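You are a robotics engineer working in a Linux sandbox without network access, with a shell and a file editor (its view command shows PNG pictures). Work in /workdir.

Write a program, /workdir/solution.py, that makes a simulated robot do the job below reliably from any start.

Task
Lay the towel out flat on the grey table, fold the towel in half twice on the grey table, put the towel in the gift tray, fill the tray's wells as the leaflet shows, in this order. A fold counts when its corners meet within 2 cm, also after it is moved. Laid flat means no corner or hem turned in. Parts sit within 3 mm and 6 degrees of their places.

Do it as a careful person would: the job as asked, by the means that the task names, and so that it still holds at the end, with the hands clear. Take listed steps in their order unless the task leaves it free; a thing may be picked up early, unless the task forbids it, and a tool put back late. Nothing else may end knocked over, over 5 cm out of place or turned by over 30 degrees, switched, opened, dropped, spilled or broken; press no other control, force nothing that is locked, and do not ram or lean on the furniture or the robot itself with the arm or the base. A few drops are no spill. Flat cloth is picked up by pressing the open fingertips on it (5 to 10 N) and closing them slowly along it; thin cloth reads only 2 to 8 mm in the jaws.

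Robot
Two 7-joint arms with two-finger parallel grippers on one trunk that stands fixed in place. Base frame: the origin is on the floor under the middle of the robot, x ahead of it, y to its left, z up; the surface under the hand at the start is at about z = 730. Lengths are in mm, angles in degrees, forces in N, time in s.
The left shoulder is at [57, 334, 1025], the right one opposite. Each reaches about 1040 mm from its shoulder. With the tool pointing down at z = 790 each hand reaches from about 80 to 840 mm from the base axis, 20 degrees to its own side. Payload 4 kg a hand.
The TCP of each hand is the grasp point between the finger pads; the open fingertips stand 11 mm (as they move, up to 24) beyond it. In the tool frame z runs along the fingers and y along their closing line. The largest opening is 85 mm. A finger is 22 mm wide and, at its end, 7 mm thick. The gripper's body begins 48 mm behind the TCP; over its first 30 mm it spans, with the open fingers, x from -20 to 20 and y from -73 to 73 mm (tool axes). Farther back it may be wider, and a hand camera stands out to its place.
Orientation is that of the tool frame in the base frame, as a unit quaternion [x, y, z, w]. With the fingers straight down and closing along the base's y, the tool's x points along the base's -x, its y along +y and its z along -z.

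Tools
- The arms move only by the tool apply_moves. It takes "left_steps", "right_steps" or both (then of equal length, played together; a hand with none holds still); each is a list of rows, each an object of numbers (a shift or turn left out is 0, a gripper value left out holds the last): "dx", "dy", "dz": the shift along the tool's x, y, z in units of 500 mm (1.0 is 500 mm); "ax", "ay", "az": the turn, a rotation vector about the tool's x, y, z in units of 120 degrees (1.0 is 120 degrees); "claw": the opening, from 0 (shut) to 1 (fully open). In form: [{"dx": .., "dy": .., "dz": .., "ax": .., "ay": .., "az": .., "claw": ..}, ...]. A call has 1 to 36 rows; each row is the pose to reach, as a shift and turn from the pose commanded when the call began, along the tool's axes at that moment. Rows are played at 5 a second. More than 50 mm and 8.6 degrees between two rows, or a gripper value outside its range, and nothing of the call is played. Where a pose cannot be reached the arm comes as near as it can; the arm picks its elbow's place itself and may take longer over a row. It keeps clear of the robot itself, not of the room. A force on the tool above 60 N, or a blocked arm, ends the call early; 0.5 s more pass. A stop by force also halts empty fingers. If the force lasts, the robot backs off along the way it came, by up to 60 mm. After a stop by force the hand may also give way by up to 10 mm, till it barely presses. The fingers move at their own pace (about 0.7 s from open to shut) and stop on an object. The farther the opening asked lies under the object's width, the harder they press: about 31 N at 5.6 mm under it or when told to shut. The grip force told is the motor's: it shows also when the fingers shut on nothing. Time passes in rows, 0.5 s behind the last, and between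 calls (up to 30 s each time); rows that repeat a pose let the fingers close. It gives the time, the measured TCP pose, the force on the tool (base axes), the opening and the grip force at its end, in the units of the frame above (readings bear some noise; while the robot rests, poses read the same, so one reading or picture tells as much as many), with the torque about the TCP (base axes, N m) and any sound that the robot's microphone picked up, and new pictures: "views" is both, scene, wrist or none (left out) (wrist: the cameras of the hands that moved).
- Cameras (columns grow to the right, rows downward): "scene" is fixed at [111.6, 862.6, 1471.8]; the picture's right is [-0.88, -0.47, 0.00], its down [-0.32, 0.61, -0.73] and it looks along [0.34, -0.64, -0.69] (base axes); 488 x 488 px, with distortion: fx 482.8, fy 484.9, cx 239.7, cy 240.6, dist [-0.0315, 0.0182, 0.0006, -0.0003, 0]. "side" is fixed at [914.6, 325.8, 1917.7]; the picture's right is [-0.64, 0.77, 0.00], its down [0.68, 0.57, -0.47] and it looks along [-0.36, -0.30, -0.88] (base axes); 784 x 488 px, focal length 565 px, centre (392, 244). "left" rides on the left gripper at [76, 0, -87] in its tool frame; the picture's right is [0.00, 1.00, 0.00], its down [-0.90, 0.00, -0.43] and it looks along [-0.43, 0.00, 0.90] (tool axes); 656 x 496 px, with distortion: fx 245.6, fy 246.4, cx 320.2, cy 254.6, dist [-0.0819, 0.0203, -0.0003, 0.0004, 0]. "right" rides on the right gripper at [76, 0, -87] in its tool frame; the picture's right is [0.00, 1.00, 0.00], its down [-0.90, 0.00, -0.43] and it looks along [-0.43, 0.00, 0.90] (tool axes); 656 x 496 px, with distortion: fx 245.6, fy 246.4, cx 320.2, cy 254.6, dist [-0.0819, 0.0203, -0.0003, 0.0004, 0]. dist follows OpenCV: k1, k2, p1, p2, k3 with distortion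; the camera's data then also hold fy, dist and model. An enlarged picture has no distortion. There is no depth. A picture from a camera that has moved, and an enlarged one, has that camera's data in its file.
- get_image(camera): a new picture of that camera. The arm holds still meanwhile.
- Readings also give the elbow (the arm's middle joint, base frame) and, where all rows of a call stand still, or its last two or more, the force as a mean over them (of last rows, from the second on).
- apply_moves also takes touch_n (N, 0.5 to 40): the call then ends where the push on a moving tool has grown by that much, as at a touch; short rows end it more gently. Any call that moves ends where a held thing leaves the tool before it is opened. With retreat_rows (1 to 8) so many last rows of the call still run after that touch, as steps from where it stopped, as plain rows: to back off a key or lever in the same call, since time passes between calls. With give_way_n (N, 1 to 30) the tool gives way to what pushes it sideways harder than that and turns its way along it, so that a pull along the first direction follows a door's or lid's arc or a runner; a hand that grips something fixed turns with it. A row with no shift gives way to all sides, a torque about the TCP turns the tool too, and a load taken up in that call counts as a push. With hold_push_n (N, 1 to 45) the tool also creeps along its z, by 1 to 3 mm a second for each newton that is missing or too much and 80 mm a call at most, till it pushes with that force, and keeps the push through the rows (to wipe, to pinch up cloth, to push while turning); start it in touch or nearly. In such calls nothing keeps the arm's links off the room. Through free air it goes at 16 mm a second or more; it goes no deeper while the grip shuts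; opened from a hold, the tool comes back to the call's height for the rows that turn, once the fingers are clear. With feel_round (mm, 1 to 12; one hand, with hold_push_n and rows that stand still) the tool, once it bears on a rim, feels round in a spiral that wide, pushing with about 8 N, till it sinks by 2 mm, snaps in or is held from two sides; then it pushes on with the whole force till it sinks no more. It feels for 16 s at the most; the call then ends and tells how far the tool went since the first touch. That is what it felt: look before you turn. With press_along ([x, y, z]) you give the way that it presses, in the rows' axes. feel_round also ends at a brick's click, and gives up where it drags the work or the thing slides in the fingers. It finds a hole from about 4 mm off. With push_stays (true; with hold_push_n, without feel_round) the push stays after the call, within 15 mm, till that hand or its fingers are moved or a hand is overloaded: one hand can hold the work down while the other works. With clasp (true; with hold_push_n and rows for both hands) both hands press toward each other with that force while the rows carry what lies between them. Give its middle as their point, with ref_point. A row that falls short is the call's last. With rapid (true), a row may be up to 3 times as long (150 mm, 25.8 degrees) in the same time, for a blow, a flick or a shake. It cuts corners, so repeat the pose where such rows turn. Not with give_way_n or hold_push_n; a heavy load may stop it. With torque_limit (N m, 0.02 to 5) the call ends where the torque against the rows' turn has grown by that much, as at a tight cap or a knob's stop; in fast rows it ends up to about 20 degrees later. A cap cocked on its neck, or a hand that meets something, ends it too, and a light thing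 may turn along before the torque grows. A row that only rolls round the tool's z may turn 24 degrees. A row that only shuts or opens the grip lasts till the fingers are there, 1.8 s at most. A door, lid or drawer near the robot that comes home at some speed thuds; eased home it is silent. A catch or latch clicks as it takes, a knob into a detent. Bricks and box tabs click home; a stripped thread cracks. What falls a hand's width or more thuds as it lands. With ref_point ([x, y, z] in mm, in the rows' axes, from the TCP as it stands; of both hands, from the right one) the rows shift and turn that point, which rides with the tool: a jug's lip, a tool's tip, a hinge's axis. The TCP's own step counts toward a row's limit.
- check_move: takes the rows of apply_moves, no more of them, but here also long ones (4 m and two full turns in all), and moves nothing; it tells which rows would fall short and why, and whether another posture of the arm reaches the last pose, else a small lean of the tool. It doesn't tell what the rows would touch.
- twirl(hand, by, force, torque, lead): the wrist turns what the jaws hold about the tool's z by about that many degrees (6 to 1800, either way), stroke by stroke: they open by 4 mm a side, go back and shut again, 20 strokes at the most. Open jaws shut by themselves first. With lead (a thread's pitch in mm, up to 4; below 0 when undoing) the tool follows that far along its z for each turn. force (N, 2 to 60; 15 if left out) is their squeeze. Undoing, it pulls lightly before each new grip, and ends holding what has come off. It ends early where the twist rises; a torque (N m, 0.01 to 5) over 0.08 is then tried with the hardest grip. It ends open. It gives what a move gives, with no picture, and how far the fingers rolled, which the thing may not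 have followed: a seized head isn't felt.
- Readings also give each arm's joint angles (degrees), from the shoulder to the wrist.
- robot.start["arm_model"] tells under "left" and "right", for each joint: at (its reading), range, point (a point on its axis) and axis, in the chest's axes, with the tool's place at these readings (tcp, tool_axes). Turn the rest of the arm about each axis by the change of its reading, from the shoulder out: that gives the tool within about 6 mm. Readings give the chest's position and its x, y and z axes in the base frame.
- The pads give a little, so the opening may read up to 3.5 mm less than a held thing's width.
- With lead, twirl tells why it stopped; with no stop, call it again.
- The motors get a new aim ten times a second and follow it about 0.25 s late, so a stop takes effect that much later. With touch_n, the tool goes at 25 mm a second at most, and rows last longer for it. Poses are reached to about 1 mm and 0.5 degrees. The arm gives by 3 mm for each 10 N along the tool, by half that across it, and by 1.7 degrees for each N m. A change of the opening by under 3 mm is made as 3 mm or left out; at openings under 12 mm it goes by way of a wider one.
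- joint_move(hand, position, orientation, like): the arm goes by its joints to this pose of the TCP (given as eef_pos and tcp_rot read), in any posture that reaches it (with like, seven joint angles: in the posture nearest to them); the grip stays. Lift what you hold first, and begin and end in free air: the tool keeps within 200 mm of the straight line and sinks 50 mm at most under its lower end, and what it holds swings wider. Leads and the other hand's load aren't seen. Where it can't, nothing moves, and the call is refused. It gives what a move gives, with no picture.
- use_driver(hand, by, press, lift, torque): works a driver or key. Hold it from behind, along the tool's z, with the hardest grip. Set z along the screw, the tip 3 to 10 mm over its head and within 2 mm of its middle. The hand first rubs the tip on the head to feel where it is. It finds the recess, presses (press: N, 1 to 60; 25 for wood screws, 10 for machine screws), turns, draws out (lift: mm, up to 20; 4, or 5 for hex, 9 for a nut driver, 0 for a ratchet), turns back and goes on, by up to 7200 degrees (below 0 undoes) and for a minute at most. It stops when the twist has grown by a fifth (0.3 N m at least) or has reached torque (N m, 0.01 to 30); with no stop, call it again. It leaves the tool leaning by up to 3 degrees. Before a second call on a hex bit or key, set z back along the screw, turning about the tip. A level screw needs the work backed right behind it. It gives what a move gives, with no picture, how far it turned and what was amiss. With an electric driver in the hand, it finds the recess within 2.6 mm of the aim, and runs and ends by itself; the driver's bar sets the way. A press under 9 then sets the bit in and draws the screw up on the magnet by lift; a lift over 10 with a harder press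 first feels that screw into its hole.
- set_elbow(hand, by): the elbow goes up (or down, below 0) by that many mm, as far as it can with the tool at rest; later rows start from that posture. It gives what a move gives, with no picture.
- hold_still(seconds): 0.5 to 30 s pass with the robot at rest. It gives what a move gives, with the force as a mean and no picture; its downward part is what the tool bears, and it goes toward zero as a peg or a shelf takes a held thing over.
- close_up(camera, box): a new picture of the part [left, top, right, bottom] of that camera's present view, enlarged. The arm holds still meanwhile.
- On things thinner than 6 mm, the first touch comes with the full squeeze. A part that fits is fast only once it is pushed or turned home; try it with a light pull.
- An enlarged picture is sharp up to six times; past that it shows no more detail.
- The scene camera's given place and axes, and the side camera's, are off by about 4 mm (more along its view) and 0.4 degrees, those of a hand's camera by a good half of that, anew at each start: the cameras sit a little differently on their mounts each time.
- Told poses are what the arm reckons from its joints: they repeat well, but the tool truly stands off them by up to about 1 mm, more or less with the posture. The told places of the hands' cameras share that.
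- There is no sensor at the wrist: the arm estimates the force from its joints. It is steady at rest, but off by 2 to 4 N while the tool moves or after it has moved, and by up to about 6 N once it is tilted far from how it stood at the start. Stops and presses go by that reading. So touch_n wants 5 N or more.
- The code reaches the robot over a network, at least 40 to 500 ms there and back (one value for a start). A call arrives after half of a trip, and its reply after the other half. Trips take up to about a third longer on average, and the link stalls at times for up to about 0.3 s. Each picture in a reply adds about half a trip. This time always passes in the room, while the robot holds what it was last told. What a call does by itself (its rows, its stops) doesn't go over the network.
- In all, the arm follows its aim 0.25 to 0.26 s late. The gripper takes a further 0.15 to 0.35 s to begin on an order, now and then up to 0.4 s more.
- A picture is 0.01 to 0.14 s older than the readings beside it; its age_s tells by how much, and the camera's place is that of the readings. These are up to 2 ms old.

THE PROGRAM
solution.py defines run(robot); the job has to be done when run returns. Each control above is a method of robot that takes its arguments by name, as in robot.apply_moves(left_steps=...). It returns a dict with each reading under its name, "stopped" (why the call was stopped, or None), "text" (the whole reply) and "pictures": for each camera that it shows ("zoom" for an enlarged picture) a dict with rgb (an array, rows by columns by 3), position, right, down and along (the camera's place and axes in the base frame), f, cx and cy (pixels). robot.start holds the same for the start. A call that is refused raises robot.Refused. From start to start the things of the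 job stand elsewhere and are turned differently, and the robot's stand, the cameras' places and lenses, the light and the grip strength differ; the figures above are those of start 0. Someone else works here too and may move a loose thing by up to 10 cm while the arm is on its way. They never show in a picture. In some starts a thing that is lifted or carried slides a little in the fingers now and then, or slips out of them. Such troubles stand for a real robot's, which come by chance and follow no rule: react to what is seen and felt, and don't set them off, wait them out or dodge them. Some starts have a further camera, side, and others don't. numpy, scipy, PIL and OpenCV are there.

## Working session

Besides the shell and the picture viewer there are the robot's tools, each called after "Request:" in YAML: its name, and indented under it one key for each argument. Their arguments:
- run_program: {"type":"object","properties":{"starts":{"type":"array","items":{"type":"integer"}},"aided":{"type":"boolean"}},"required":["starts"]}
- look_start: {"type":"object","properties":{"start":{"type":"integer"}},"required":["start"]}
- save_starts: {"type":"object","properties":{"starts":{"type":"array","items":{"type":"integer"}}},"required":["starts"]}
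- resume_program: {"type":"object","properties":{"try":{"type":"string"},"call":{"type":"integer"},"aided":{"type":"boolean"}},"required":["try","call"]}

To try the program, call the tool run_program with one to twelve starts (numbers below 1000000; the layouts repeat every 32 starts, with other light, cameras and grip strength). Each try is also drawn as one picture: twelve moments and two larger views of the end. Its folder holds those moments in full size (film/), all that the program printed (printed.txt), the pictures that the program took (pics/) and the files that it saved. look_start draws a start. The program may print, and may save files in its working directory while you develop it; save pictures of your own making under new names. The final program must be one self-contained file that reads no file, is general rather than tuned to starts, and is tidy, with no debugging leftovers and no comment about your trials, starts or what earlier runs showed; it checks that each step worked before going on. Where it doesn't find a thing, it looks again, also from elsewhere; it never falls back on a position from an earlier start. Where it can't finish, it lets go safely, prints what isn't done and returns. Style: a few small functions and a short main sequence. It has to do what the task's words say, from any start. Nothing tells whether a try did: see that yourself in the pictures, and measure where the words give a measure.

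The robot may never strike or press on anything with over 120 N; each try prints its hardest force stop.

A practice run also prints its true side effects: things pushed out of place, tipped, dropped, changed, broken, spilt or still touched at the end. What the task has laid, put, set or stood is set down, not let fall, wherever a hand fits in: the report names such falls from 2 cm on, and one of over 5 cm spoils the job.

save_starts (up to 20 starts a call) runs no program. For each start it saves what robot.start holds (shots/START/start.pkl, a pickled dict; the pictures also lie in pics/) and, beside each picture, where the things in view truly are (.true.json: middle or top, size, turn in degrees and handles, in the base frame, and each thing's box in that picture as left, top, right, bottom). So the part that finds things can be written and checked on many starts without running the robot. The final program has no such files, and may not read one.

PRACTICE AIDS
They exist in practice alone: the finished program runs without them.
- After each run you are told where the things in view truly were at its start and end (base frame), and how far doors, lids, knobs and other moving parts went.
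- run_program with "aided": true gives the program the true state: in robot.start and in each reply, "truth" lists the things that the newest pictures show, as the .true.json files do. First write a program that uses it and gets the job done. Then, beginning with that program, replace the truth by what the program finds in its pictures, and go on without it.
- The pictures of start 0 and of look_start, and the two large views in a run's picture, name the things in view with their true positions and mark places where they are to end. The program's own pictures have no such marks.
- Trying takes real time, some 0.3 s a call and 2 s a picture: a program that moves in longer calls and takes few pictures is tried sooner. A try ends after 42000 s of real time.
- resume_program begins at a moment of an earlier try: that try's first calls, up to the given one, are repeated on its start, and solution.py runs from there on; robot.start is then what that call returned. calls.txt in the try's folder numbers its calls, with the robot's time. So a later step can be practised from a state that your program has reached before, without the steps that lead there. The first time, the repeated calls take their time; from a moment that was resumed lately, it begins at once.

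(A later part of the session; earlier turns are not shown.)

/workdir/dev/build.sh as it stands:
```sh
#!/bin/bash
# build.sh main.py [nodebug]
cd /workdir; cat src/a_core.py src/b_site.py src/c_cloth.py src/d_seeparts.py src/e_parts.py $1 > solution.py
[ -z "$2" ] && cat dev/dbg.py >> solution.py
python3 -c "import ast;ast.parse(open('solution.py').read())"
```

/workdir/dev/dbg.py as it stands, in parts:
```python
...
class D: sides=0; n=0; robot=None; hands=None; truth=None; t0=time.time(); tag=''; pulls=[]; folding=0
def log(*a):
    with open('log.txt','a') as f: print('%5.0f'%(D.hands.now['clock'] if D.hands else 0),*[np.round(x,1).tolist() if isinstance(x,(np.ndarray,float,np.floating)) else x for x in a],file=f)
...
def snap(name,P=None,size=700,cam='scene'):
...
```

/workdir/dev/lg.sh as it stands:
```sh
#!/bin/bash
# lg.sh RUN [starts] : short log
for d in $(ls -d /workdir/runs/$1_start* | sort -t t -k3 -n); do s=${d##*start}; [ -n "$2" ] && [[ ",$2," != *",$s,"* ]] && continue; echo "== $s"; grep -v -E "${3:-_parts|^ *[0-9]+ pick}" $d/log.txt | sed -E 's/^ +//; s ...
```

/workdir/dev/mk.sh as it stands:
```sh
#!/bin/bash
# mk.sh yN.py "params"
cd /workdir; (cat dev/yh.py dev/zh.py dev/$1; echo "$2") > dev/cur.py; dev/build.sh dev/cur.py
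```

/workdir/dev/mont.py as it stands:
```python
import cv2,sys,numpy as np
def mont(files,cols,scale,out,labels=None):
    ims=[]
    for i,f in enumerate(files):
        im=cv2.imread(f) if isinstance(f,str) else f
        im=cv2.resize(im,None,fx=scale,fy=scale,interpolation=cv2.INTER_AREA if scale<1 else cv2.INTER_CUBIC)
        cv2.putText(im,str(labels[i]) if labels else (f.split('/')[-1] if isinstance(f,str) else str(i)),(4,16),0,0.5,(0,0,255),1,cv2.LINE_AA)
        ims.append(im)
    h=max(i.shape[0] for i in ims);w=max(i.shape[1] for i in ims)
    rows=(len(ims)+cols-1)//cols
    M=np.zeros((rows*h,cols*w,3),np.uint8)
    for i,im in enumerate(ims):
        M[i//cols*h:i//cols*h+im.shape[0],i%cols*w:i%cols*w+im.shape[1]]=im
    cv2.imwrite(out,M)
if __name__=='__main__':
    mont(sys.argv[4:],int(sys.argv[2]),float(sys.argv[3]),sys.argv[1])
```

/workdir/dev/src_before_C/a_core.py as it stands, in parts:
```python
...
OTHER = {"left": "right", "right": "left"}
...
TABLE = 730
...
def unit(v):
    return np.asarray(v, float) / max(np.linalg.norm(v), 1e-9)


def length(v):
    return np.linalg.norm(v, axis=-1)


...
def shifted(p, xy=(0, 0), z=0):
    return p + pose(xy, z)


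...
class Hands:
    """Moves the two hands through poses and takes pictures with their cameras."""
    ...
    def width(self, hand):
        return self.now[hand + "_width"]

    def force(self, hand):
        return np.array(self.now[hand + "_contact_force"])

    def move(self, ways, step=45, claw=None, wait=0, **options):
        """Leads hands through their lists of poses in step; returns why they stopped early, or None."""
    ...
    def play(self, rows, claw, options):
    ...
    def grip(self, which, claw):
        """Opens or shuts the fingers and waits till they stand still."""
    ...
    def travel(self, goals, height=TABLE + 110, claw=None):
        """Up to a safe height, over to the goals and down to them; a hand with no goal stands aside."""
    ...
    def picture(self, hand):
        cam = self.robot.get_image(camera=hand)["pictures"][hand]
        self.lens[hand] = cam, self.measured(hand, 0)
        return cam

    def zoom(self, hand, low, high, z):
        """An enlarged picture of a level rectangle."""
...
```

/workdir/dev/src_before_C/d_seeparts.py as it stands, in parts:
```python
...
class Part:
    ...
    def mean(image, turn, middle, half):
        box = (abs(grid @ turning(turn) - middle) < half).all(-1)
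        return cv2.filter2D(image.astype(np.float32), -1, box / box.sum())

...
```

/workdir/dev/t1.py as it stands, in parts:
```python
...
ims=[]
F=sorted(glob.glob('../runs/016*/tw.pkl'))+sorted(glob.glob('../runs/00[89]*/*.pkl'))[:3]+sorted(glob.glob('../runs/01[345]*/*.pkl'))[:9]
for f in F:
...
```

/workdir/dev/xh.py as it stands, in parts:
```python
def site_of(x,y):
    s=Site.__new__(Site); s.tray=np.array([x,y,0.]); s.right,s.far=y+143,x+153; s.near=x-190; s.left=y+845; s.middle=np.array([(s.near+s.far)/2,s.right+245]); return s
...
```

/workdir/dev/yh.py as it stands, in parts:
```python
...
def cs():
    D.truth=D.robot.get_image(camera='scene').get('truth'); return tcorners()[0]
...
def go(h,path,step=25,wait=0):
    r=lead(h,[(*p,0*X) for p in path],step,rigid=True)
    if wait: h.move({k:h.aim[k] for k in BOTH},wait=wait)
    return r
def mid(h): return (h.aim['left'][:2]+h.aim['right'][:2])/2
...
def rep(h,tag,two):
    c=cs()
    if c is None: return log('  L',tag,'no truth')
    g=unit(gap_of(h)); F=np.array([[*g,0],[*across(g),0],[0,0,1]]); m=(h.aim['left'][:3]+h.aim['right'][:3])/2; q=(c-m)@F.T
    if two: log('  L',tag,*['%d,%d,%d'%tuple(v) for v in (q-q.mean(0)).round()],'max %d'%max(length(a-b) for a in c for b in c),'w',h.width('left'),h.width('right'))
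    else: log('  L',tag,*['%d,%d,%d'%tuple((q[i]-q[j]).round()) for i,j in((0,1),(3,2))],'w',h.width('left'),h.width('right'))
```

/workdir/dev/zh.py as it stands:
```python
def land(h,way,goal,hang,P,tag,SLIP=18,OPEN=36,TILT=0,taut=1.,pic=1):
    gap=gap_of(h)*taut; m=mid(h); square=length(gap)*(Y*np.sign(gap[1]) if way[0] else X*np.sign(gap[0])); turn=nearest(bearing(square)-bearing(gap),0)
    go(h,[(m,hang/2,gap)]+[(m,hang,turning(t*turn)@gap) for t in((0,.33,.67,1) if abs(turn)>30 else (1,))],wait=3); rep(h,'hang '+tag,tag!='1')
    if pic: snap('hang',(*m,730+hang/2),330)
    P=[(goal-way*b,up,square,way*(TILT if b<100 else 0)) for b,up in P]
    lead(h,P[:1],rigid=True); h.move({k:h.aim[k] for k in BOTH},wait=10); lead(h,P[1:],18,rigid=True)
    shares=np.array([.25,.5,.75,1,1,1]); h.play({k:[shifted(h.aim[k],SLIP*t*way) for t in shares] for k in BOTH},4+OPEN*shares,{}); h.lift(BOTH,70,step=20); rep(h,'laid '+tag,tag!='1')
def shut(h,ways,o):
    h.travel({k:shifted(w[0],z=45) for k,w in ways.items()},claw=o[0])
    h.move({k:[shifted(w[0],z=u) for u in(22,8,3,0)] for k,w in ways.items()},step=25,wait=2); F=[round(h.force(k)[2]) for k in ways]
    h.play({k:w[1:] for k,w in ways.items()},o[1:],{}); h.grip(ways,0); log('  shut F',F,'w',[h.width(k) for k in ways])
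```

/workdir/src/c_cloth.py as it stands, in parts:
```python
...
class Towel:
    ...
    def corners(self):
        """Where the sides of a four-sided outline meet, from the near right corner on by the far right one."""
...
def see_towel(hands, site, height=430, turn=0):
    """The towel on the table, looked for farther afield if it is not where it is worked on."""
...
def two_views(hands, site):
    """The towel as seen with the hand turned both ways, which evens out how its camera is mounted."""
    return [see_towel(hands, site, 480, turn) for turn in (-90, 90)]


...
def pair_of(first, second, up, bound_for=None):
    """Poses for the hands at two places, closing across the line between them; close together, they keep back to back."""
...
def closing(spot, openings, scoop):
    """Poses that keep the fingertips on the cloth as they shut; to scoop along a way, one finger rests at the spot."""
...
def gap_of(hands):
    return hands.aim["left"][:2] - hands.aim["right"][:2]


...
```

View /workdir/dev/m.png

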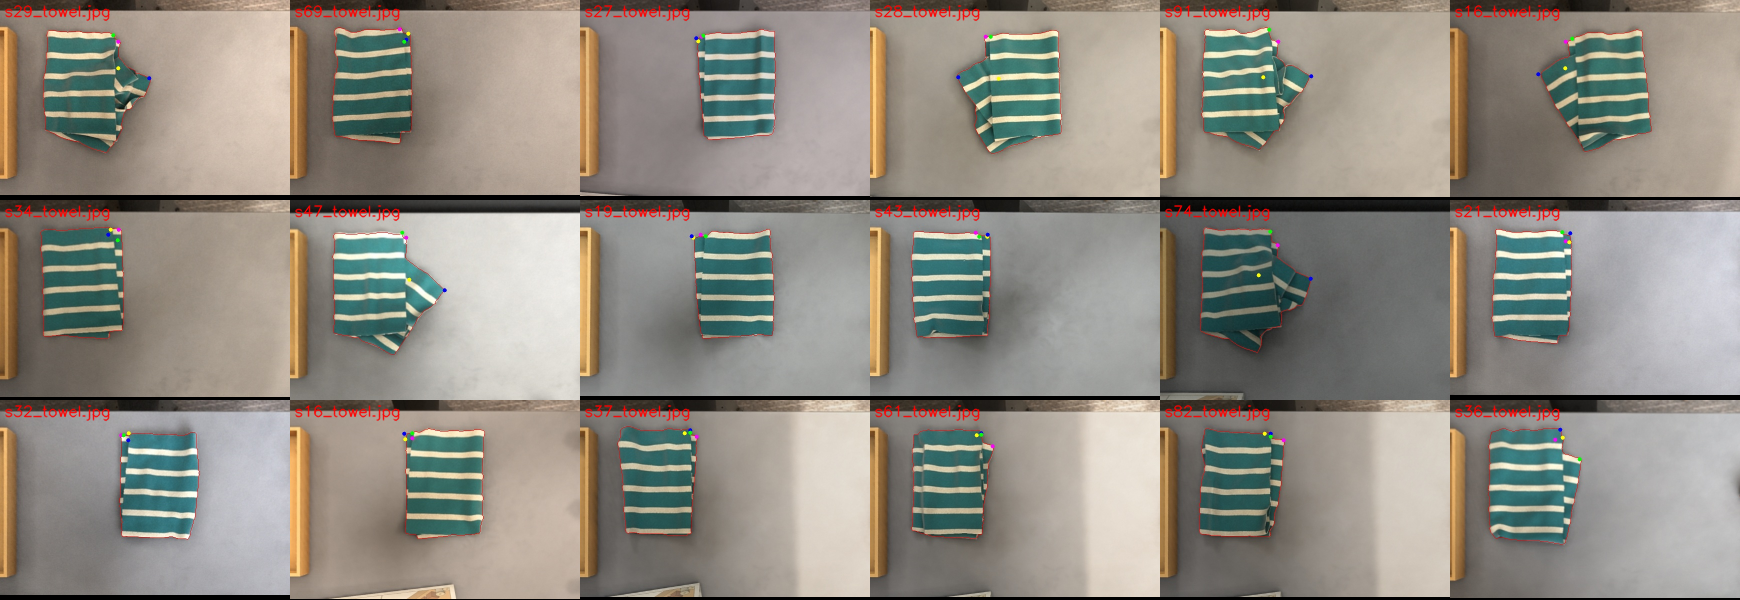

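```bash
cd /workdir/dev; for f in e3 e5 x2 x4 x6 x12 x14 x16 y1; do echo "#### $f"; cut -c1-210 $f.py | head -24; done
```

```text
#### e3
def run(robot):
    b = Bot(robot)
    c=np.array(find(robot.start['truth'],'towel')[0]['own_corners'])
    b.go(right=([420,-60,900],down(0)))
    pinch(b,w=45,right=(c[2]+[18,3,0],down(0)))
    b.go(right=([420,-120,830],None),step=25); t=tw(b); c=np.array(t['own_corners'])
    b.go(left=([c[3][0]-15,c[3][1]-10,860],down(0)))
    b.shot('left','a0')
    pinch(b,left=(c[3]+[-15,-12,0],down(0)))
    b.shot('left','a1')
    b.go(left=([540,60,1050],None),right=([480,-120,1050],None),step=25); tw(b)
    b.go(left=([520,225,1050],down(45)),right=([520,-95,1050],down(-45)),step=25); tw(b);rd(b,'left');rd(b,'right')
    b.shot('left','a2');b.shot('right','a3');zoom_at(b,'scene',[520,60,900],600,'a4')
    b.go(left=([520,232,1050],None),right=([520,-102,1050],None),step=25); tw(b);rd(b,'left');rd(b,'right')
    b.go(left=([520,239,1050],None),right=([520,-109,1050],None),step=25); tw(b);rd(b,'left');rd(b,'right')
    zoom_at(b,'side',[520,60,900],600,'a5')
#### e5
def run(robot):
    b = Bot(robot)
    T=robot.start['truth']
    tab=np.array(find(T,'grey table')[0]['top'])
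    b.go(left=([430,280,1150],down(0,0)),right=([430,-280,1150],down(0,0))); rd(b,'left'); rd(b,'right')
    b.shot('left','sl'); b.shot('right','sr')
    c=np.array(find(T,'towel')[0]['centre']); h='left' if c[1]>0 else 'right'; o='left' if h=='right' else 'right'
    b.go(**{h:([c[0]+40,c[1],980],down(0)),o:([400,400 if o=='left' else -400,1100],down(0))}); rd(b,h)
    zoom_at(b,h,[c[0],c[1],730],420,'tw')
    w=tab+[-140,-444,30]
    b.go(left=([min(tab[0]-80,560),min(tab[1]+340,600),1020],down(30)),right=([w[0]+30,max(w[1],-650),950],down(-30))); rd(b,'left'); rd(b,'right')
    b.shot('left','parts'); b.shot('right','wells')
#### x2
class S:
    tray=np.array([480.,-378,0]); near=282; far=636; right=-235; left=471; middle=np.array([459,10.])
    in_tray=Site.in_tray
def tc():
    return np.array([t for t in D.truth if t['name']=='towel'][0]['own_corners'],float)[:,:2]
def aside(hands,hand,y):
    hands.travel({hand:in_reach(hand,pose((400,y+380*SIDE[hand]),TABLE+260,180*SIDE[hand]))})
def fold2(hands,a,b,drop,way,end,layers,opening,inward,pull):
    u=unit(a-b)
    if pinch(hands,pair_of(a-u*inward,b+u*inward,ON_CLOTH-2.5+layers),opening): log('empty')
    middle=(a+b)/2
    gap=hands.aim["left"][:2]-hands.aim["right"][:2]
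    gap=across(way)*np.sign(gap@across(way))*(length(gap)+pull)
    hands.move(together([abreast(hands,middle,ON_CLOTH+drop+25,gap),abreast(hands,end-way*(drop+55),ON_CLOTH+drop+25,gap)]),step=25,wait=3)
    log('F',hands.force('left'),hands.force('right'))
    snap('hang',[*(end-way*drop),TABLE+100],500,'scene')
    path=[(drop+30,drop-5,0),(60,35,20),(20,8,25),(0,2,25)]
    hands.move(together([abreast(hands,end-way*back,ON_CLOTH+up,gap,-way*lean) for back,up,lean in path]),step=25)
    let_go(hands,BOTH,30)
def run(robot):
    hands=Hands(robot); site=S()
    drag(hands,np.array([520,170.]),np.array([500,-160.]),55*X)
    towel=see_towel(hands,site); c=tc()
    fold2(hands,(c[0]+c[3])/2,(c[1]+c[2])/2,146,-X,np.array([site.near+120,10]),1,48,14,10)
#### x4
def run(robot):
    hands=Hands(robot); site=S(); aside(hands,'left',0)
    inner=np.array([472,-97+56]); yaw=-180
    tip=lambda w: TIP-13.5*(w/85)**3
    at=lambda w,up=0: pose(inner-w/2*Y,TABLE+tip(w)+up,yaw,3*Y)
    hands.travel({'right':at(66,40)},claw=66)
    hands.move({'right':[at(66,20),at(66,6),at(66,1)]},step=15,wait=2); log(hands.force('right'))
    for w in (58,50,42,34,26,18,10):
        hands.move({'right':at(w,1)},claw=w,wait=1); log(w,hands.width('right'),hands.force('right'))
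    hands.grip(['right'],0); log(hands.width('right'))
    xy=inner
    c=site.in_tray(BED); z=ON_CLOTH+5
    hands.move({'right':[pose(xy,z+25,yaw),pose(xy+20*Y,z+100,yaw)]},step=15)
    snap('hang',[*xy,TABLE+100],400)
    hands.move({'right':[pose(xy+60*Y,z+190,yaw)]},step=15)
    snap('hang',[*xy,TABLE+100],400)
    yaw=-270
    hands.move({'right':[pose(c+85*X,z+190,yaw),pose(c+85*X,z+155,yaw)]},step=25)
    snap('hang',[*c,TABLE+100],400)
    hands.move({'right':[pose(c+b*X,z+u,yaw) for b,u in((70,140),(35,120),(-10,75),(-38,25),(-44,12))]},step=15)
    snap('down',[*c,TABLE+30],400)
    for w in (20,40,60): hands.move({'right':pose(c-(44+w/2-4)*X,z+12,yaw)},claw=w)
    hands.shift(['right'],z=70,step=25)
    Towel(hands.look('right',c-180,c+180,330),c-180,c+180,TABLE+12)
#### x6
class S: pass
def site_of(x,y):
    s=Site.__new__(Site); s.tray=np.array([x,y,0.]); s.right,s.far=y+143,x+156; s.near=x-190; s.left=y+845; s.middle=np.array([(s.near+s.far)/2,s.right+245]); return s
def tc():
    return np.array(true('towel')[0]['own_corners'])
def run(robot):
    hands=Hands(robot); site=site_of(425,-625)
    q=exact_corners(hands,site); ends=(q[[0,1]]+q[[3,2]])/2; u=unit(ends[1]-ends[0])
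    for dy,up,lean,op,inw in ((0,.7,7,48,13),(75,-3,7,48,13),(-70,-3,7,48,24),(140,.7,7,48,24),(20,-3,7,60,24),(95,-5,7,48,24)):
        sp=pair_of(ends[0]+(30-inw)*u+dy*Y,ends[1]-inw*u+dy*Y,0)
        for h in sp: sp[h][2]=TABLE+up; sp[h][4:]=unit(ends.mean(0)+dy*Y-sp[h][:2])*lean
        hands.travel({h:shifted(p,z=40) for h,p in sp.items()},claw=op); hands.move({h:[shifted(p,z=z) for z in(20,6,1,0)] for h,p in sp.items()},step=25,wait=1)
        f0=[hands.force(h)[2] for h in BOTH]
        hands.grip(sp,0); f1=[hands.force(h)[2] for h in BOTH]
        hands.lift(BOTH,60,step=15)
        log('T',dy,up,lean,op,inw,'F',np.array(f0+f1),'w',hands.width('left'),hands.width('right'))
        c=hands.aim['right'][:2]; D.n+=1; cv2.imwrite('s%02d_t.jpg'%D.n,hands.zoom('right',c-(20,60),c+(20,60),TABLE+40)['rgb'][...,::-1])
        hands.move({h:[shifted(p,z=10),shifted(p,z=1)] for h,p in sp.items()},step=15); hands.grip(sp,op+6); hands.lift(BOTH,50)
#### x12
def run(robot):
    hands=Hands(robot); site=site_of(425,-25)
    c=shot(hands,'begin',500,at=(420,380))[:,:2]
    u=unit(c[3]-c[2]); v=unit(c[2]-c[1]); A,B,W=14,29,48
    inn=np.array([-u,u]); top=c[[3,2]]
    src=top+A*inn-B*v
    press(hands,pair_of(*src,-2),W)
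    src2=src-v*W/2
    glide(hands,pair_of(*src,-2),pair_of(*src2,-2),W,0); hands.grip(BOTH,0); shot(hands,'pinch')
    def go(*path):
        P=[pair_of(*(np.array([[x,src2[0,1]+2],[x,src2[1,1]-2]])),up) for x,up in path]
        hands.move({h:[p[h] for p in P] for h in BOTH},step=25)
    go((480,60),(400,200),(420,275),(530,275)); shot(hands,'hang',500,at=(500,400))
    go((520,245),(440,180),(350,115),(320,115)); c=shot(hands,'laid',500,at=(420,400))[:,:2]
    low=c[[0,1]]; x=low[:,0].mean()-B-W/2
    go((x-85,85),(x-30,35)); c=shot(hands,'near')[:,:2]; low=c[[0,1]]
    dst=low+A*inn-(B+W/2)*X
    hands.move(pair_of(*dst,8),step=15); hands.move(pair_of(*dst,1),step=15); shot(hands,'down')
    glide(hands,pair_of(*dst,1),pair_of(*(dst+W/2*X),1),0,W); shot(hands,'open'); hands.lift(BOTH,70,step=20); shot(hands,'up')
    D.folding=1; see_towel(hands,site)
#### x14
def run(robot):
    hands=Hands(robot); site=site_of(425,-25)
    c=gl(hands,'begin')[:,:2]
    ends=np.array([c[0]+c[3],c[1]+c[2]])/2; u=unit(ends[0]-ends[1]); ends+=np.outer((-14,14),u)+np.outer((4,-2),X)
    pinch(hands,pair_of(*ends,-.5))
    gap=gap_of(hands)*1.01; m=ends.mean(0)
    lead(hands,[(m,165,gap,0*X)]); gl(hands,'hang')
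    lead(hands,landing(146,np.array([320,m[1]]),-X,gap)); gl(hands,'low')
    slip_off(hands); c=gl(hands,'fold1')[:,:2]
    q=see_towel(hands,site).corners(); ends=(q[[0,1]]+q[[3,2]])/2; ends[:,1]+=c[:,1].mean()-ends[1,1]
    ends+=np.outer((13,-16),unit(ends[1]-ends[0]))
    pinch(hands,pair_of(*ends,.5)); shot(hands,'pinch',330,at=ends.mean(0))
    gap=gap_of(hands)*1.01; m=ends.mean(0); goal=np.array([400,site.right+90])
    for k in range(3):
        lead(hands,[(m if k==0 else goal+80*Y,120,gap,0*X),(m,225,gap,0*X)]); gl(hands,'hang',pairs=P4)
        lead(hands,landing(205,goal,-Y,gap,low=10)); gl(hands,'low',pairs=P4)
    slip_off(hands); gl(hands,'fold2',pairs=P4)
    D.folding=1; see_towel(hands,site); shot(hands,'end',250,at=goal+120*Y)
#### x16
def run(robot):
    hands=Hands(robot); site=site_of(425,-25)
    c=fold1(hands,gl(hands,'begin'))
    q=see_towel(hands,site).corners(); ends=(q[[0,1]]+q[[3,2]])/2; ends[:,1]+=c[:,1].mean()-ends[1,1]
    ends+=np.outer((13,-16),unit(ends[1]-ends[0]))
    pinch(hands,pair_of(*ends,-2.5)); shot(hands,'pinch',330,at=ends.mean(0)); gl(hands,'p',pairs=P4)
    gap=gap_of(hands)*1.01; m=ends.mean(0); goal=np.array([370,site.right+90])
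    lead(hands,[(m,225,gap,0*X)]); gl(hands,'hang',pairs=P4); snap('h',[*m,850],330)
    lead(hands,landing(205,goal,-Y,gap,low=10)); gl(hands,'low',pairs=P4)
    slip_off(hands,-Y); gl(hands,'fold2',pairs=P4)
    D.folding=1; q=see_towel(hands,site).corners()
    along=unit(q[1]-q[0]); n=across(along); xy=q[:2].mean(0)+32*n; yaw=nearest(bearing(along),easy_yaw('right',xy),180)
    scoop(hands,{'right':on_cloth('right',xy,1,yaw)},n); shot(hands,'pinch',200,at=xy); gl(hands,'p',pairs=P4)
    go=lambda *path:hands.move({'right':[on_cloth('right',place,z,yaw) for place,z in path]},step=20)
    go((xy+20*Y,100),(xy+40*Y,220)); snap('h',[*xy,850],330); gl(hands,'hang',pairs=P4)
    go(*[(xy+b*Y,z) for b,z in ((200,200),(180,175),(100,130),(0,25),(-20,12))]); shot(hands,'low',300,at=xy+60*Y); gl(hands,'low',pairs=P4)
    hands.move({'right':hands.aim['right']},claw=36,wait=3); hands.lift(['right'],120,step=20); shot(hands,'end',300,at=xy+60*Y); gl(hands,'e',pairs=P4)
#### y1
def cs():
    D.truth=D.robot.get_image(camera='scene').get('truth'); return tcorners()[0]
def rep(h,tag,two):
    c=cs()
    if c is None: return log('  L',tag,'no truth')
    g=unit(gap_of(h)); F=np.array([[*g,0],[*across(g),0],[0,0,1]]); m=(h.aim['left'][:3]+h.aim['right'][:3])/2; q=(c-m)@F.T
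    if two: log('  L',tag,*['%d,%d,%d'%tuple(v) for v in (q-q.mean(0)).round()],'max %d'%max(length(a-b) for a in c for b in c),'mean %d,%d,%d'%tuple(q.mean(0)),'w',h.width('left'),h.width('right'))
    else: log('  L',tag,*['%d,%d,%d'%tuple((q[i]-q[j]).round()) for i,j in((0,1),(3,2))],'mean %d,%d,%d'%tuple(q.mean(0)),'w',h.width('left'),h.width('right'))
def go(h,path,step=25,wait=0):
    r=lead(h,[(*p,0*X) for p in path],step,rigid=True)
    if wait: h.move({k:h.aim[k] for k in BOTH},wait=wait)
    return r
def mid(h): return (h.aim['left'][:2]+h.aim['right'][:2])/2
def slip(h,way):
    shares = np.array([.25, .5, .75, 1, 1, 1])
    h.play({hand: [shifted(h.aim[hand], 18 * t * way) for t in shares] for hand in BOTH}, 4 + 32 * shares, {}); h.lift(BOTH, 70, step=20)
def land(h,kind,way,goal,drop,gap,edge):
    P={'old':[(drop+65+25*(drop<150),drop+15),(drop+45+25*(drop<150),drop-10),(drop-35+25*(drop<150),drop-55)],
       'flat':[(drop+100+60*(drop<150),drop+12),(drop+60*(drop<150),drop-20),(drop*.55,drop*.55)],
       'edge':[(edge+25,drop+12),(edge+25,drop-50),(edge-60,drop-60)]}[kind]+[(20,25),(0,9)]
    P=[(goal-way*b,up,gap) for b,up in P]
    go(h,[(mid(h)-way*40*(h.aim['left'][2]<TABLE+50),drop+20,gap),P[0]],wait=10); go(h,P[1:],18)
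def cycle(h,site):
    lay_flat(h,site); D.folding=1
```

```bash
cd /workdir/dev; ls ../runs/*/s*scoop*.jpg ../runs/07[6-9]*/s*hang*.jpg | sed 's#../runs/##' | tr '\n' ' '; for r in ../runs/*/; do [ -f $r/log.txt ] && grep -q "shut F" $r/log.txt && echo $r && grep -E "shut|L " $r/log.txt | cut -c1-110; done; python3 mont.py m.png 4 0.9 $(ls ../runs/*/s*scoop*.jpg | tail -8)
```

```text
046_start19/s07_scoop.jpg 047_start19/s02_scoop.jpg 047_start19/s05_scoop.jpg 048_start19/s02_scoop.jpg 048_start19/s06_scoop.jpg 072_start6/s05_scoop.jpg 072_start6/s08_scoop.jpg 073_start6/s03_scoop.jpg 077_start6/s02_scoop.jpg 077_start6/s03_hang.jpg 078_start6/s02_scoop.jpg 078_start6/s03_hang.jpg ../runs/073_start6/
  346   shut F [5, 8] w [2.9, 10.1]
  353   L hang 2 35,-49,20 -30,-51,-31 -31,68,-31 26,33,42 max 143 w 2.9 10.1
  373   L laid 2 50,-22,0 -30,-68,0 -92,7,0 71,84,0 max 182 w 39.6 39.6
```

View /workdir/dev/m.png

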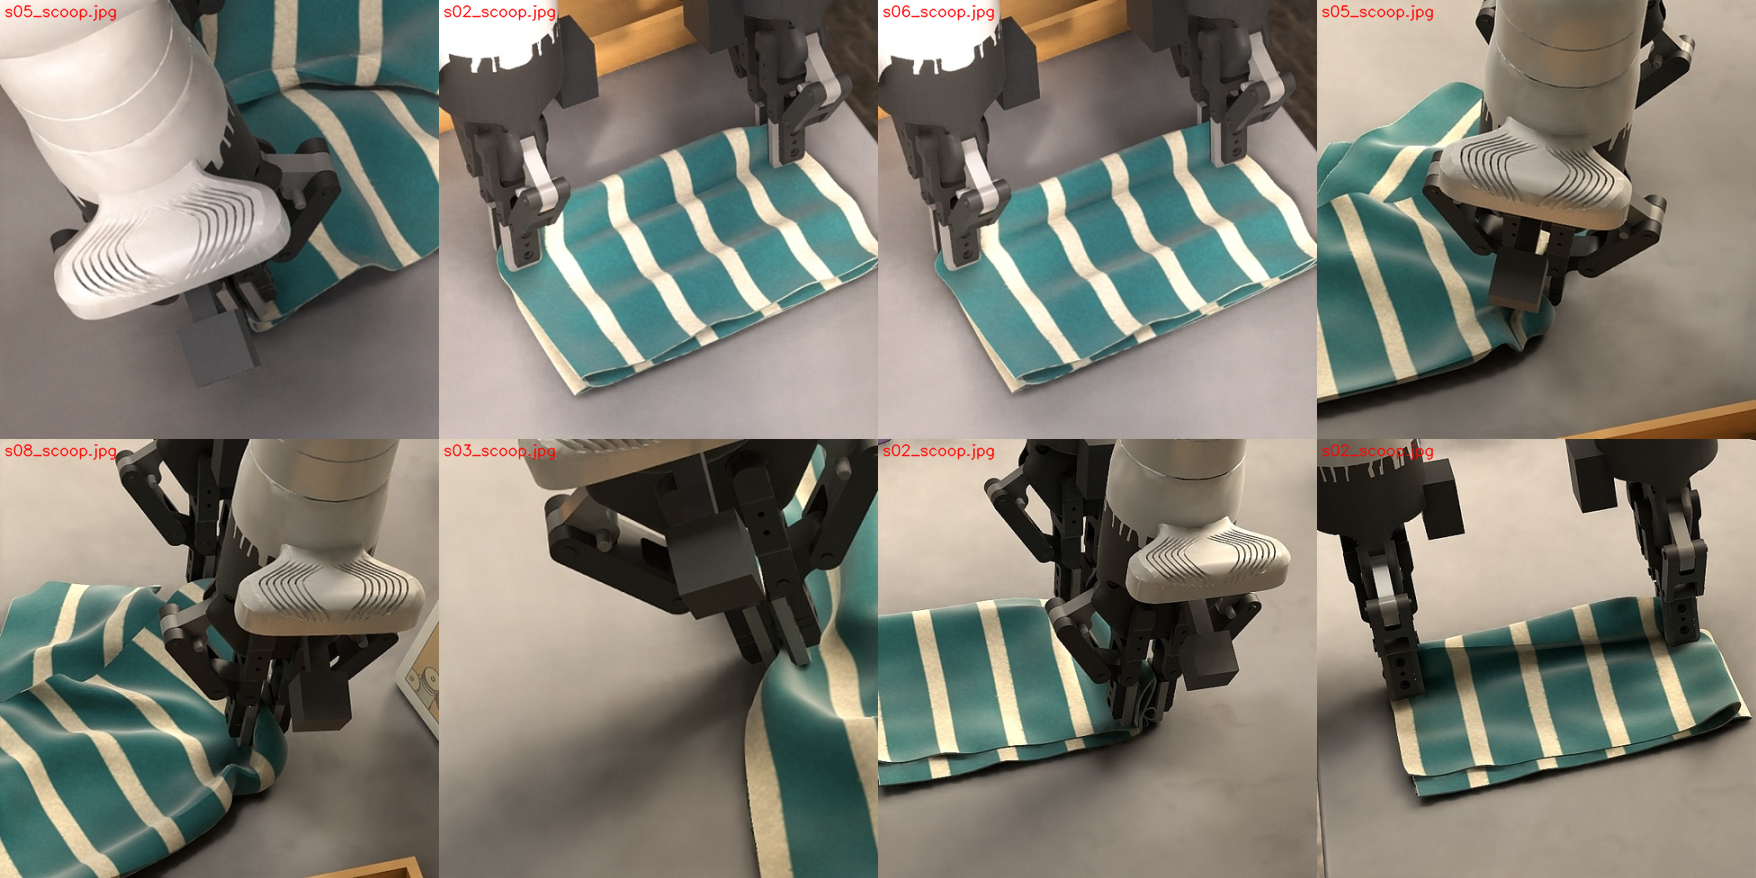

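```bash
cd /workdir; cat > dev/z5.py <<'E'
def pic(h,n,tag='',R=50):
    p=h.aim[n][:2]; cam=h.zoom(n,p-(R*.8,R),p+(R*.3,R),TABLE+15 if h.aim[n][2]<TABLE+70 else h.aim[n][2]); im=cv2.resize(cam['rgb'][...,::-1],(330,250))
    cv2.putText(im,'%s %.1f'%(tag,h.width(n)),(5,20),0,.6,(0,0,255),2); D.ims.append(im); cv2.imwrite('m.jpg',np.hstack(D.ims))
def close(h,k,spot,W,ups=(22,8,3,0)):
    o=np.linspace(W,0,W//4+1); way=list(closing(spot,o,0*X))
    h.move({k:shifted(way[0],z=40)},claw=W,wait=1); h.move({k:[shifted(way[0],z=u) for u in ups]},step=25,wait=2); F=h.force(k)[2]
    if PICS>1: pic(h,k,'down')
    h.play({k:way[1:]},o[1:],{}); h.grip([k],0); log('  close',k,'F %d'%F,h.width(k))
def run(robot):
    h=Hands(robot); site=site_of(*SITE); D.ims=[]; D.folding=1
    q=np.mean([t.corners() for t in two_views(h,site)],0); c=cs()
    ends=(q[[0,1]]+q[[3,2]])/2; u=unit(ends[1]-ends[0]); far=ends[1]-14*u+OFF*Y; near=ends[0]+(INSET+FOLLOW)*u+OFFN*Y
    sp=pair_of(near,far,0); n=min(sp,key=lambda k:sp[k][0]); f=OTHER[n]; sp[n][2]+=UP; sp[f][2]+=UPF
    h.travel({k:shifted(p,z=55) for k,p in sp.items()},claw=W); h.picture(n); h.picture(f)
    close(h,f,sp[f],WF); pic(h,f,'far')
    h.move({f:shifted(h.aim[f],PULL*u,H)},step=15,wait=2); pic(h,n,'seed',70); c1=cs(); log('seed',(c1-c)[:,:2].astype(int).tolist())
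    if PICS: snap('seed',(*ends.mean(0),760),380)
    close(h,n,sp[n],W); pic(h,n,'shut')
    L=length(h.aim[n][:3]-h.aim[f][:3]); gap=unit(gap_of(h))*L; m=mid(h)
    go(h,[(m,H+10,gap),(m,HANG,gap)],wait=3); pic(h,n,'hang'); rep(h,'hang',1)
    if LAND:
        d=HANG-27; way=Y*LAND; goal=np.array([site.near+150,site.right+205])+110*way
        land(h,way,goal,HANG,[(d+160,d+12),(d+60,d-20),(d*.55,d*.55),(20,25),(0,9)],'2',SLIP,SLIP*2,pic=0); see_towel(h,site)
SITE=(425,-375);UP=4;UPF=-1;INSET=32;OFF=0;OFFN=0;W=64;WF=48;H=70;PULL=0;FOLLOW=14;PICS=2;LAND=-1;SLIP=18;HANG=155
E
dev/mk.sh z5.py ""
```

```text
(no output)
```

Request:
resume_program:
  try: "050_start6"
  call: 127
  aided: true

```text
start 6: the program ran to its end; ended at 403 s after 43 calls; force stops 0; side effects: none; picture: runs/085_start6/film.png
truly, at the start (base frame, mm): towel middle [497.0, -68.0, 756.0], its own corners [[511.0, 44.0, 731.0], [452.0, -47.0, 731.0], [393.0, -111.0, 743.0], [596.0, -40.0, 731.0]], 21% lying open; grey table top [565.0, -45.0, 730.0], turned -90.0 degrees; gift tray top [425.0, -349.0, 735.0], turned -90.0 degrees; cedar block middle [326.0, 319.0, 752.0], turned -8.0 degrees; cedar block middle [380.0, 304.0, 752.0], turned 8.0 degrees; soap bar middle [298.0, 372.0, 752.0], turned 112.0 degrees; teal mending spool middle [658.0, 248.0, 753.0], turned 84.0 degrees; yellow mending spool middle [512.0, 356.0, 753.0], turned -8.0 degrees; cream mending spool middle [717.0, 111.0, 753.0], turned 107.0 degrees; gift tray leaflet middle [734.0, -264.0, 863.0], turned -79.0 degrees; gift tray middle [425.0, -375.0, 745.0], turned -90.0 degrees
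truly, at the end (base frame, mm): towel middle [364.0, -92.0, 734.0], its own corners [[259.0, -31.0, 736.0], [261.0, -32.0, 733.0], [257.0, -30.0, 731.0], [256.0, -57.0, 731.0]], 26% lying open; grey table top [565.0, -45.0, 730.0], turned -90.0 degrees; gift tray top [425.0, -349.0, 735.0], turned -90.0 degrees; cedar block middle [391.0, 387.0, 752.0], turned 3.0 degrees; cedar block middle [570.0, 417.0, 752.0], turned 23.0 degrees; soap bar middle [298.0, 372.0, 752.0], turned 112.0 degrees; teal mending spool middle [658.0, 248.0, 753.0], turned 84.0 degrees; yellow mending spool middle [512.0, 356.0, 753.0], turned -8.0 degrees; cream mending spool middle [717.0, 111.0, 753.0], turned 107.0 degrees; gift tray middle [425.0, -375.0, 745.0], turned -90.0 degrees; stretcher middle [480.0, -632.0, 747.0], turned 0.0 degrees; hand wheel middle [300.0, -660.0, 761.0], turned 90.0 degrees; gift tray leaflet middle [734.0, -264.0, 863.0], turned -79.0 degrees; loom beam middle [474.0, -690.0, 743.0], turned -90.0 degrees
```

```bash
cd /workdir; dev/lg.sh 085; cd dev; python3 - <<'E'
import cv2,glob,numpy as np
d='../runs/085_start6/'; a=cv2.imread(d+'m.jpg'); b=[cv2.imread(f) for f in sorted(glob.glob(d+'s*.jpg'))]
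b=np.hstack([cv2.resize(i,(i.shape[1]*400//i.shape[0],400)) for i in b]); W=max(a.shape[1],b.shape[1])
cv2.imwrite('m.png',np.vstack([np.pad(i,((0,0),(0,W-i.shape[1]),(0,0))) for i in(a,b)]))
E
```

```text
== 6
330 views #5 [211,299,205,302] open 0.51 -3,4 0,-8 skew [9.8,6.7] true 6.0
352 close right 2.9
355 seed [[38,-10],[36,-10],[36,7],[36,8]]
369 close left 4.3
374 L hang -7,-17,-3 -1,3,0 5,3,-8 2,11,11 max 32 w 4.3 2.9
380 L hang 2 -5,-13,-2 -2,2,0 7,2,-7 0,10,10 max 26 w 4.3 2.9
395 L laid 2 -1,-6,3 -3,-6,0 1,-8,-2 2,20,-2 max 27 w 40.3 40.0
402 s04 0.26 [207,154,207,151] blunt 4 open 0.26 1,6 3,6 -1,8 -2,-20 max 27 over [-2.0,0.0]
402 END real 1425
```

View /workdir/dev/m.png

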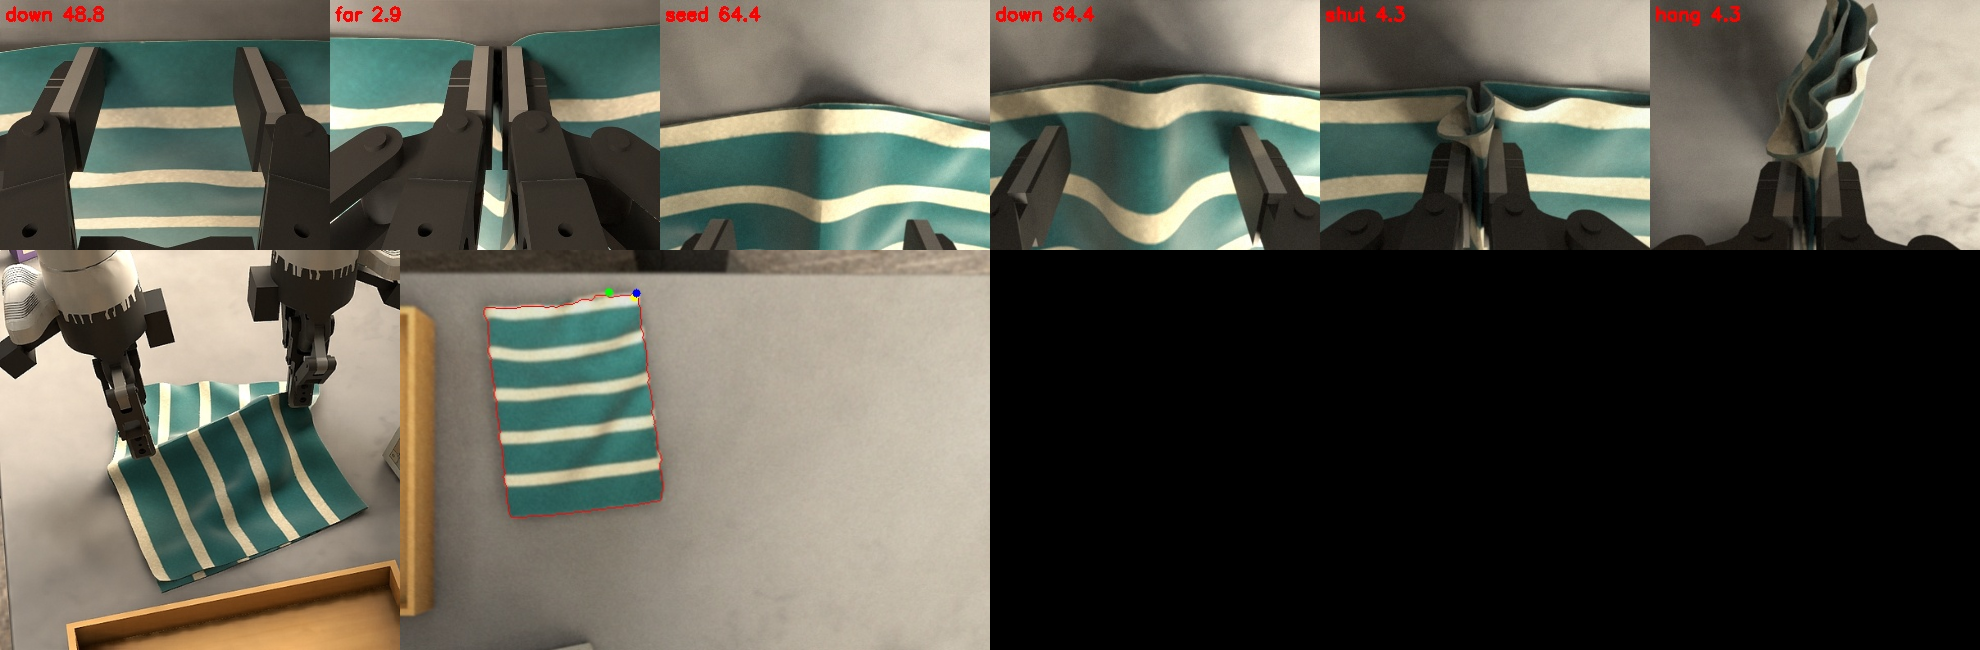

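```bash
cd /workdir; cat > dev/v2m.py <<'E'
import cv2,glob,sys,numpy as np
R=[]
for r in sys.argv[1:]:
    d=glob.glob(f'/workdir/runs/{r}*')[0]+'/'; a=cv2.imread(d+'m.jpg'); b=[cv2.imread(f) for f in sorted(glob.glob(d+'s*.jpg'))]
    R.append(np.hstack([cv2.resize(i,(i.shape[1]*200//i.shape[0],200)) for i in ([a] if a is not None else [])+b]))
W=max(i.shape[1] for i in R); cv2.imwrite('/workdir/dev/m.png',np.vstack([np.pad(i,((0,0),(0,W-i.shape[1]),(0,0))) for i in R]))
E
dev/mk.sh z5.py "H=120;PULL=-25;INSET=36;UP=8;W=68"
```

```text
(no output)
```

Request:
resume_program:
  try: "050_start6"
  call: 127
  aided: true

```text
start 6: the program ran to its end; ended at 403 s after 43 calls; force stops 0; side effects: none; picture: runs/086_start6/film.png
truly, at the start (base frame, mm): towel middle [497.0, -68.0, 756.0], its own corners [[511.0, 44.0, 731.0], [452.0, -47.0, 731.0], [393.0, -111.0, 743.0], [596.0, -40.0, 731.0]], 21% lying open; grey table top [565.0, -45.0, 730.0], turned -90.0 degrees; gift tray top [425.0, -349.0, 735.0], turned -90.0 degrees; cedar block middle [326.0, 319.0, 752.0], turned -8.0 degrees; cedar block middle [380.0, 304.0, 752.0], turned 8.0 degrees; soap bar middle [298.0, 372.0, 752.0], turned 112.0 degrees; teal mending spool middle [658.0, 248.0, 753.0], turned 84.0 degrees; yellow mending spool middle [512.0, 356.0, 753.0], turned -8.0 degrees; cream mending spool middle [717.0, 111.0, 753.0], turned 107.0 degrees; gift tray leaflet middle [734.0, -264.0, 863.0], turned -79.0 degrees; gift tray middle [425.0, -375.0, 745.0], turned -90.0 degrees
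truly, at the end (base frame, mm): towel middle [358.0, -108.0, 739.0], its own corners [[260.0, -62.0, 740.0], [280.0, -75.0, 734.0], [260.0, -44.0, 734.0], [272.0, -68.0, 731.0]], 24% lying open; grey table top [565.0, -45.0, 730.0], turned -90.0 degrees; gift tray top [425.0, -349.0, 735.0], turned -90.0 degrees; cedar block middle [391.0, 387.0, 752.0], turned 3.0 degrees; cedar block middle [570.0, 417.0, 752.0], turned 23.0 degrees; soap bar middle [298.0, 372.0, 752.0], turned 112.0 degrees; teal mending spool middle [658.0, 248.0, 753.0], turned 84.0 degrees; yellow mending spool middle [512.0, 356.0, 753.0], turned -8.0 degrees; cream mending spool middle [717.0, 111.0, 753.0], turned 107.0 degrees; gift tray middle [425.0, -375.0, 745.0], turned -90.0 degrees; stretcher middle [480.0, -632.0, 747.0], turned 0.0 degrees; hand wheel middle [300.0, -660.0, 761.0], turned 90.0 degrees; gift tray leaflet middle [734.0, -264.0, 863.0], turned -79.0 degrees; loom beam middle [474.0, -690.0, 743.0], turned -90.0 degrees
```

```bash
cd /workdir; dev/lg.sh 086; python3 dev/v2m.py 086
```

```text
== 6
330 views #5 [211,299,205,301] open 0.51 -3,4 0,-8 skew [7.9,5.8] true 6.0
352 close right 3.2
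356 seed [[61,-26],[58,-27],[55,15],[53,16]]
370 close left 7.9
375 L hang 0,-18,9 2,-6,9 -4,9,-21 3,16,3 max 40 w 8.5 3.2
381 L hang 2 -2,-16,7 -2,-6,6 1,6,-16 4,16,4 max 31 w 8.5 3.2
396 L laid 2 8,0,5 -12,13,-1 8,-18,-1 -4,6,-4 max 36 w 40.0 40.0
403 s04 0.25 [200,149,189,165] blunt 14 open 0.24 -8,0 12,-13 -8,18 4,-6 max 36 over [17.0,18.0]
403 END real 251
```

View /workdir/dev/m.png

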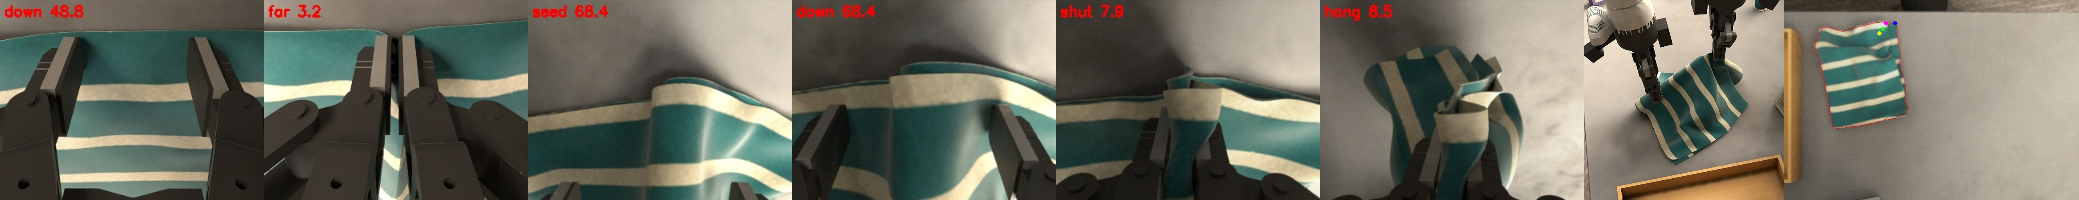

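```bash
cd /workdir; dev/mk.sh z5.py "H=65;PULL=0;INSET=36;UP=8.5;W=64;FOLLOW=10"
```

```text
(no output)
```

Request:
resume_program:
  try: "050_start6"
  call: 127
  aided: true

```text
start 6: the program ran to its end; ended at 403 s after 43 calls; force stops 0; side effects: none; picture: runs/087_start6/film.png
truly, at the start (base frame, mm): towel middle [497.0, -68.0, 756.0], its own corners [[511.0, 44.0, 731.0], [452.0, -47.0, 731.0], [393.0, -111.0, 743.0], [596.0, -40.0, 731.0]], 21% lying open; grey table top [565.0, -45.0, 730.0], turned -90.0 degrees; gift tray top [425.0, -349.0, 735.0], turned -90.0 degrees; cedar block middle [326.0, 319.0, 752.0], turned -8.0 degrees; cedar block middle [380.0, 304.0, 752.0], turned 8.0 degrees; soap bar middle [298.0, 372.0, 752.0], turned 112.0 degrees; teal mending spool middle [658.0, 248.0, 753.0], turned 84.0 degrees; yellow mending spool middle [512.0, 356.0, 753.0], turned -8.0 degrees; cream mending spool middle [717.0, 111.0, 753.0], turned 107.0 degrees; gift tray leaflet middle [734.0, -264.0, 863.0], turned -79.0 degrees; gift tray middle [425.0, -375.0, 745.0], turned -90.0 degrees
truly, at the end (base frame, mm): towel middle [362.0, -92.0, 736.0], its own corners [[260.0, -27.0, 736.0], [278.0, -39.0, 734.0], [272.0, -28.0, 731.0], [273.0, -41.0, 731.0]], 25% lying open; grey table top [565.0, -45.0, 730.0], turned -90.0 degrees; gift tray top [425.0, -349.0, 735.0], turned -90.0 degrees; cedar block middle [391.0, 387.0, 752.0], turned 3.0 degrees; cedar block middle [570.0, 417.0, 752.0], turned 23.0 degrees; soap bar middle [298.0, 372.0, 752.0], turned 112.0 degrees; teal mending spool middle [658.0, 248.0, 753.0], turned 84.0 degrees; yellow mending spool middle [512.0, 356.0, 753.0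], turned -8.0 degrees; cream mending spool middle [717.0, 111.0, 753.0], turned 107.0 degrees; gift tray middle [425.0, -375.0, 745.0], turned -90.0 degrees; stretcher middle [480.0, -632.0, 747.0], turned 0.0 degrees; hand wheel middle [300.0, -660.0, 761.0], turned 90.0 degrees; gift tray leaflet middle [734.0, -264.0, 863.0], turned -79.0 degrees; loom beam middle [474.0, -690.0, 743.0], turned -90.0 degrees
```

```bash
cd /workdir; dev/lg.sh 087; python3 dev/v2m.py 087
```

```text
== 6
330 views #5 [211,299,206,301] open 0.51 -3,4 0,-8 skew [7.9,5.8] true 6.0
353 close right 4.3
356 seed [[35,-7],[33,-8],[31,5],[31,5]]
369 close left 3.2
374 L hang 7,-11,1 -3,-1,0 -1,0,-6 -3,11,4 max 25 w 3.2 4.3
380 L hang 2 10,-11,2 -4,0,0 1,-2,-4 -6,13,2 max 28 w 3.2 4.3
395 L laid 2 11,-7,3 -7,5,1 -1,-6,-2 -2,7,-2 max 21 w 40.3 40.3
402 s04 0.26 [205,154,202,150] blunt 3 open 0.25 -11,7 7,-5 1,6 2,-7 max 21 over [-1.0,-1.0]
402 END real 369
```

View /workdir/dev/m.png

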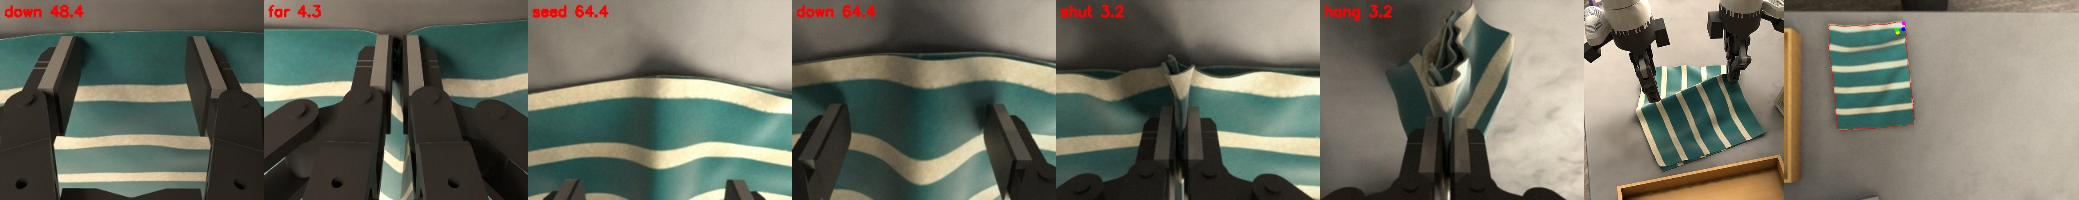

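```bash
cd /workdir; dev/mk.sh z5.py "H=65;PULL=0;INSET=19;UP=8;W=60;FOLLOW=10;PICS=1"
```

```text
(no output)
```

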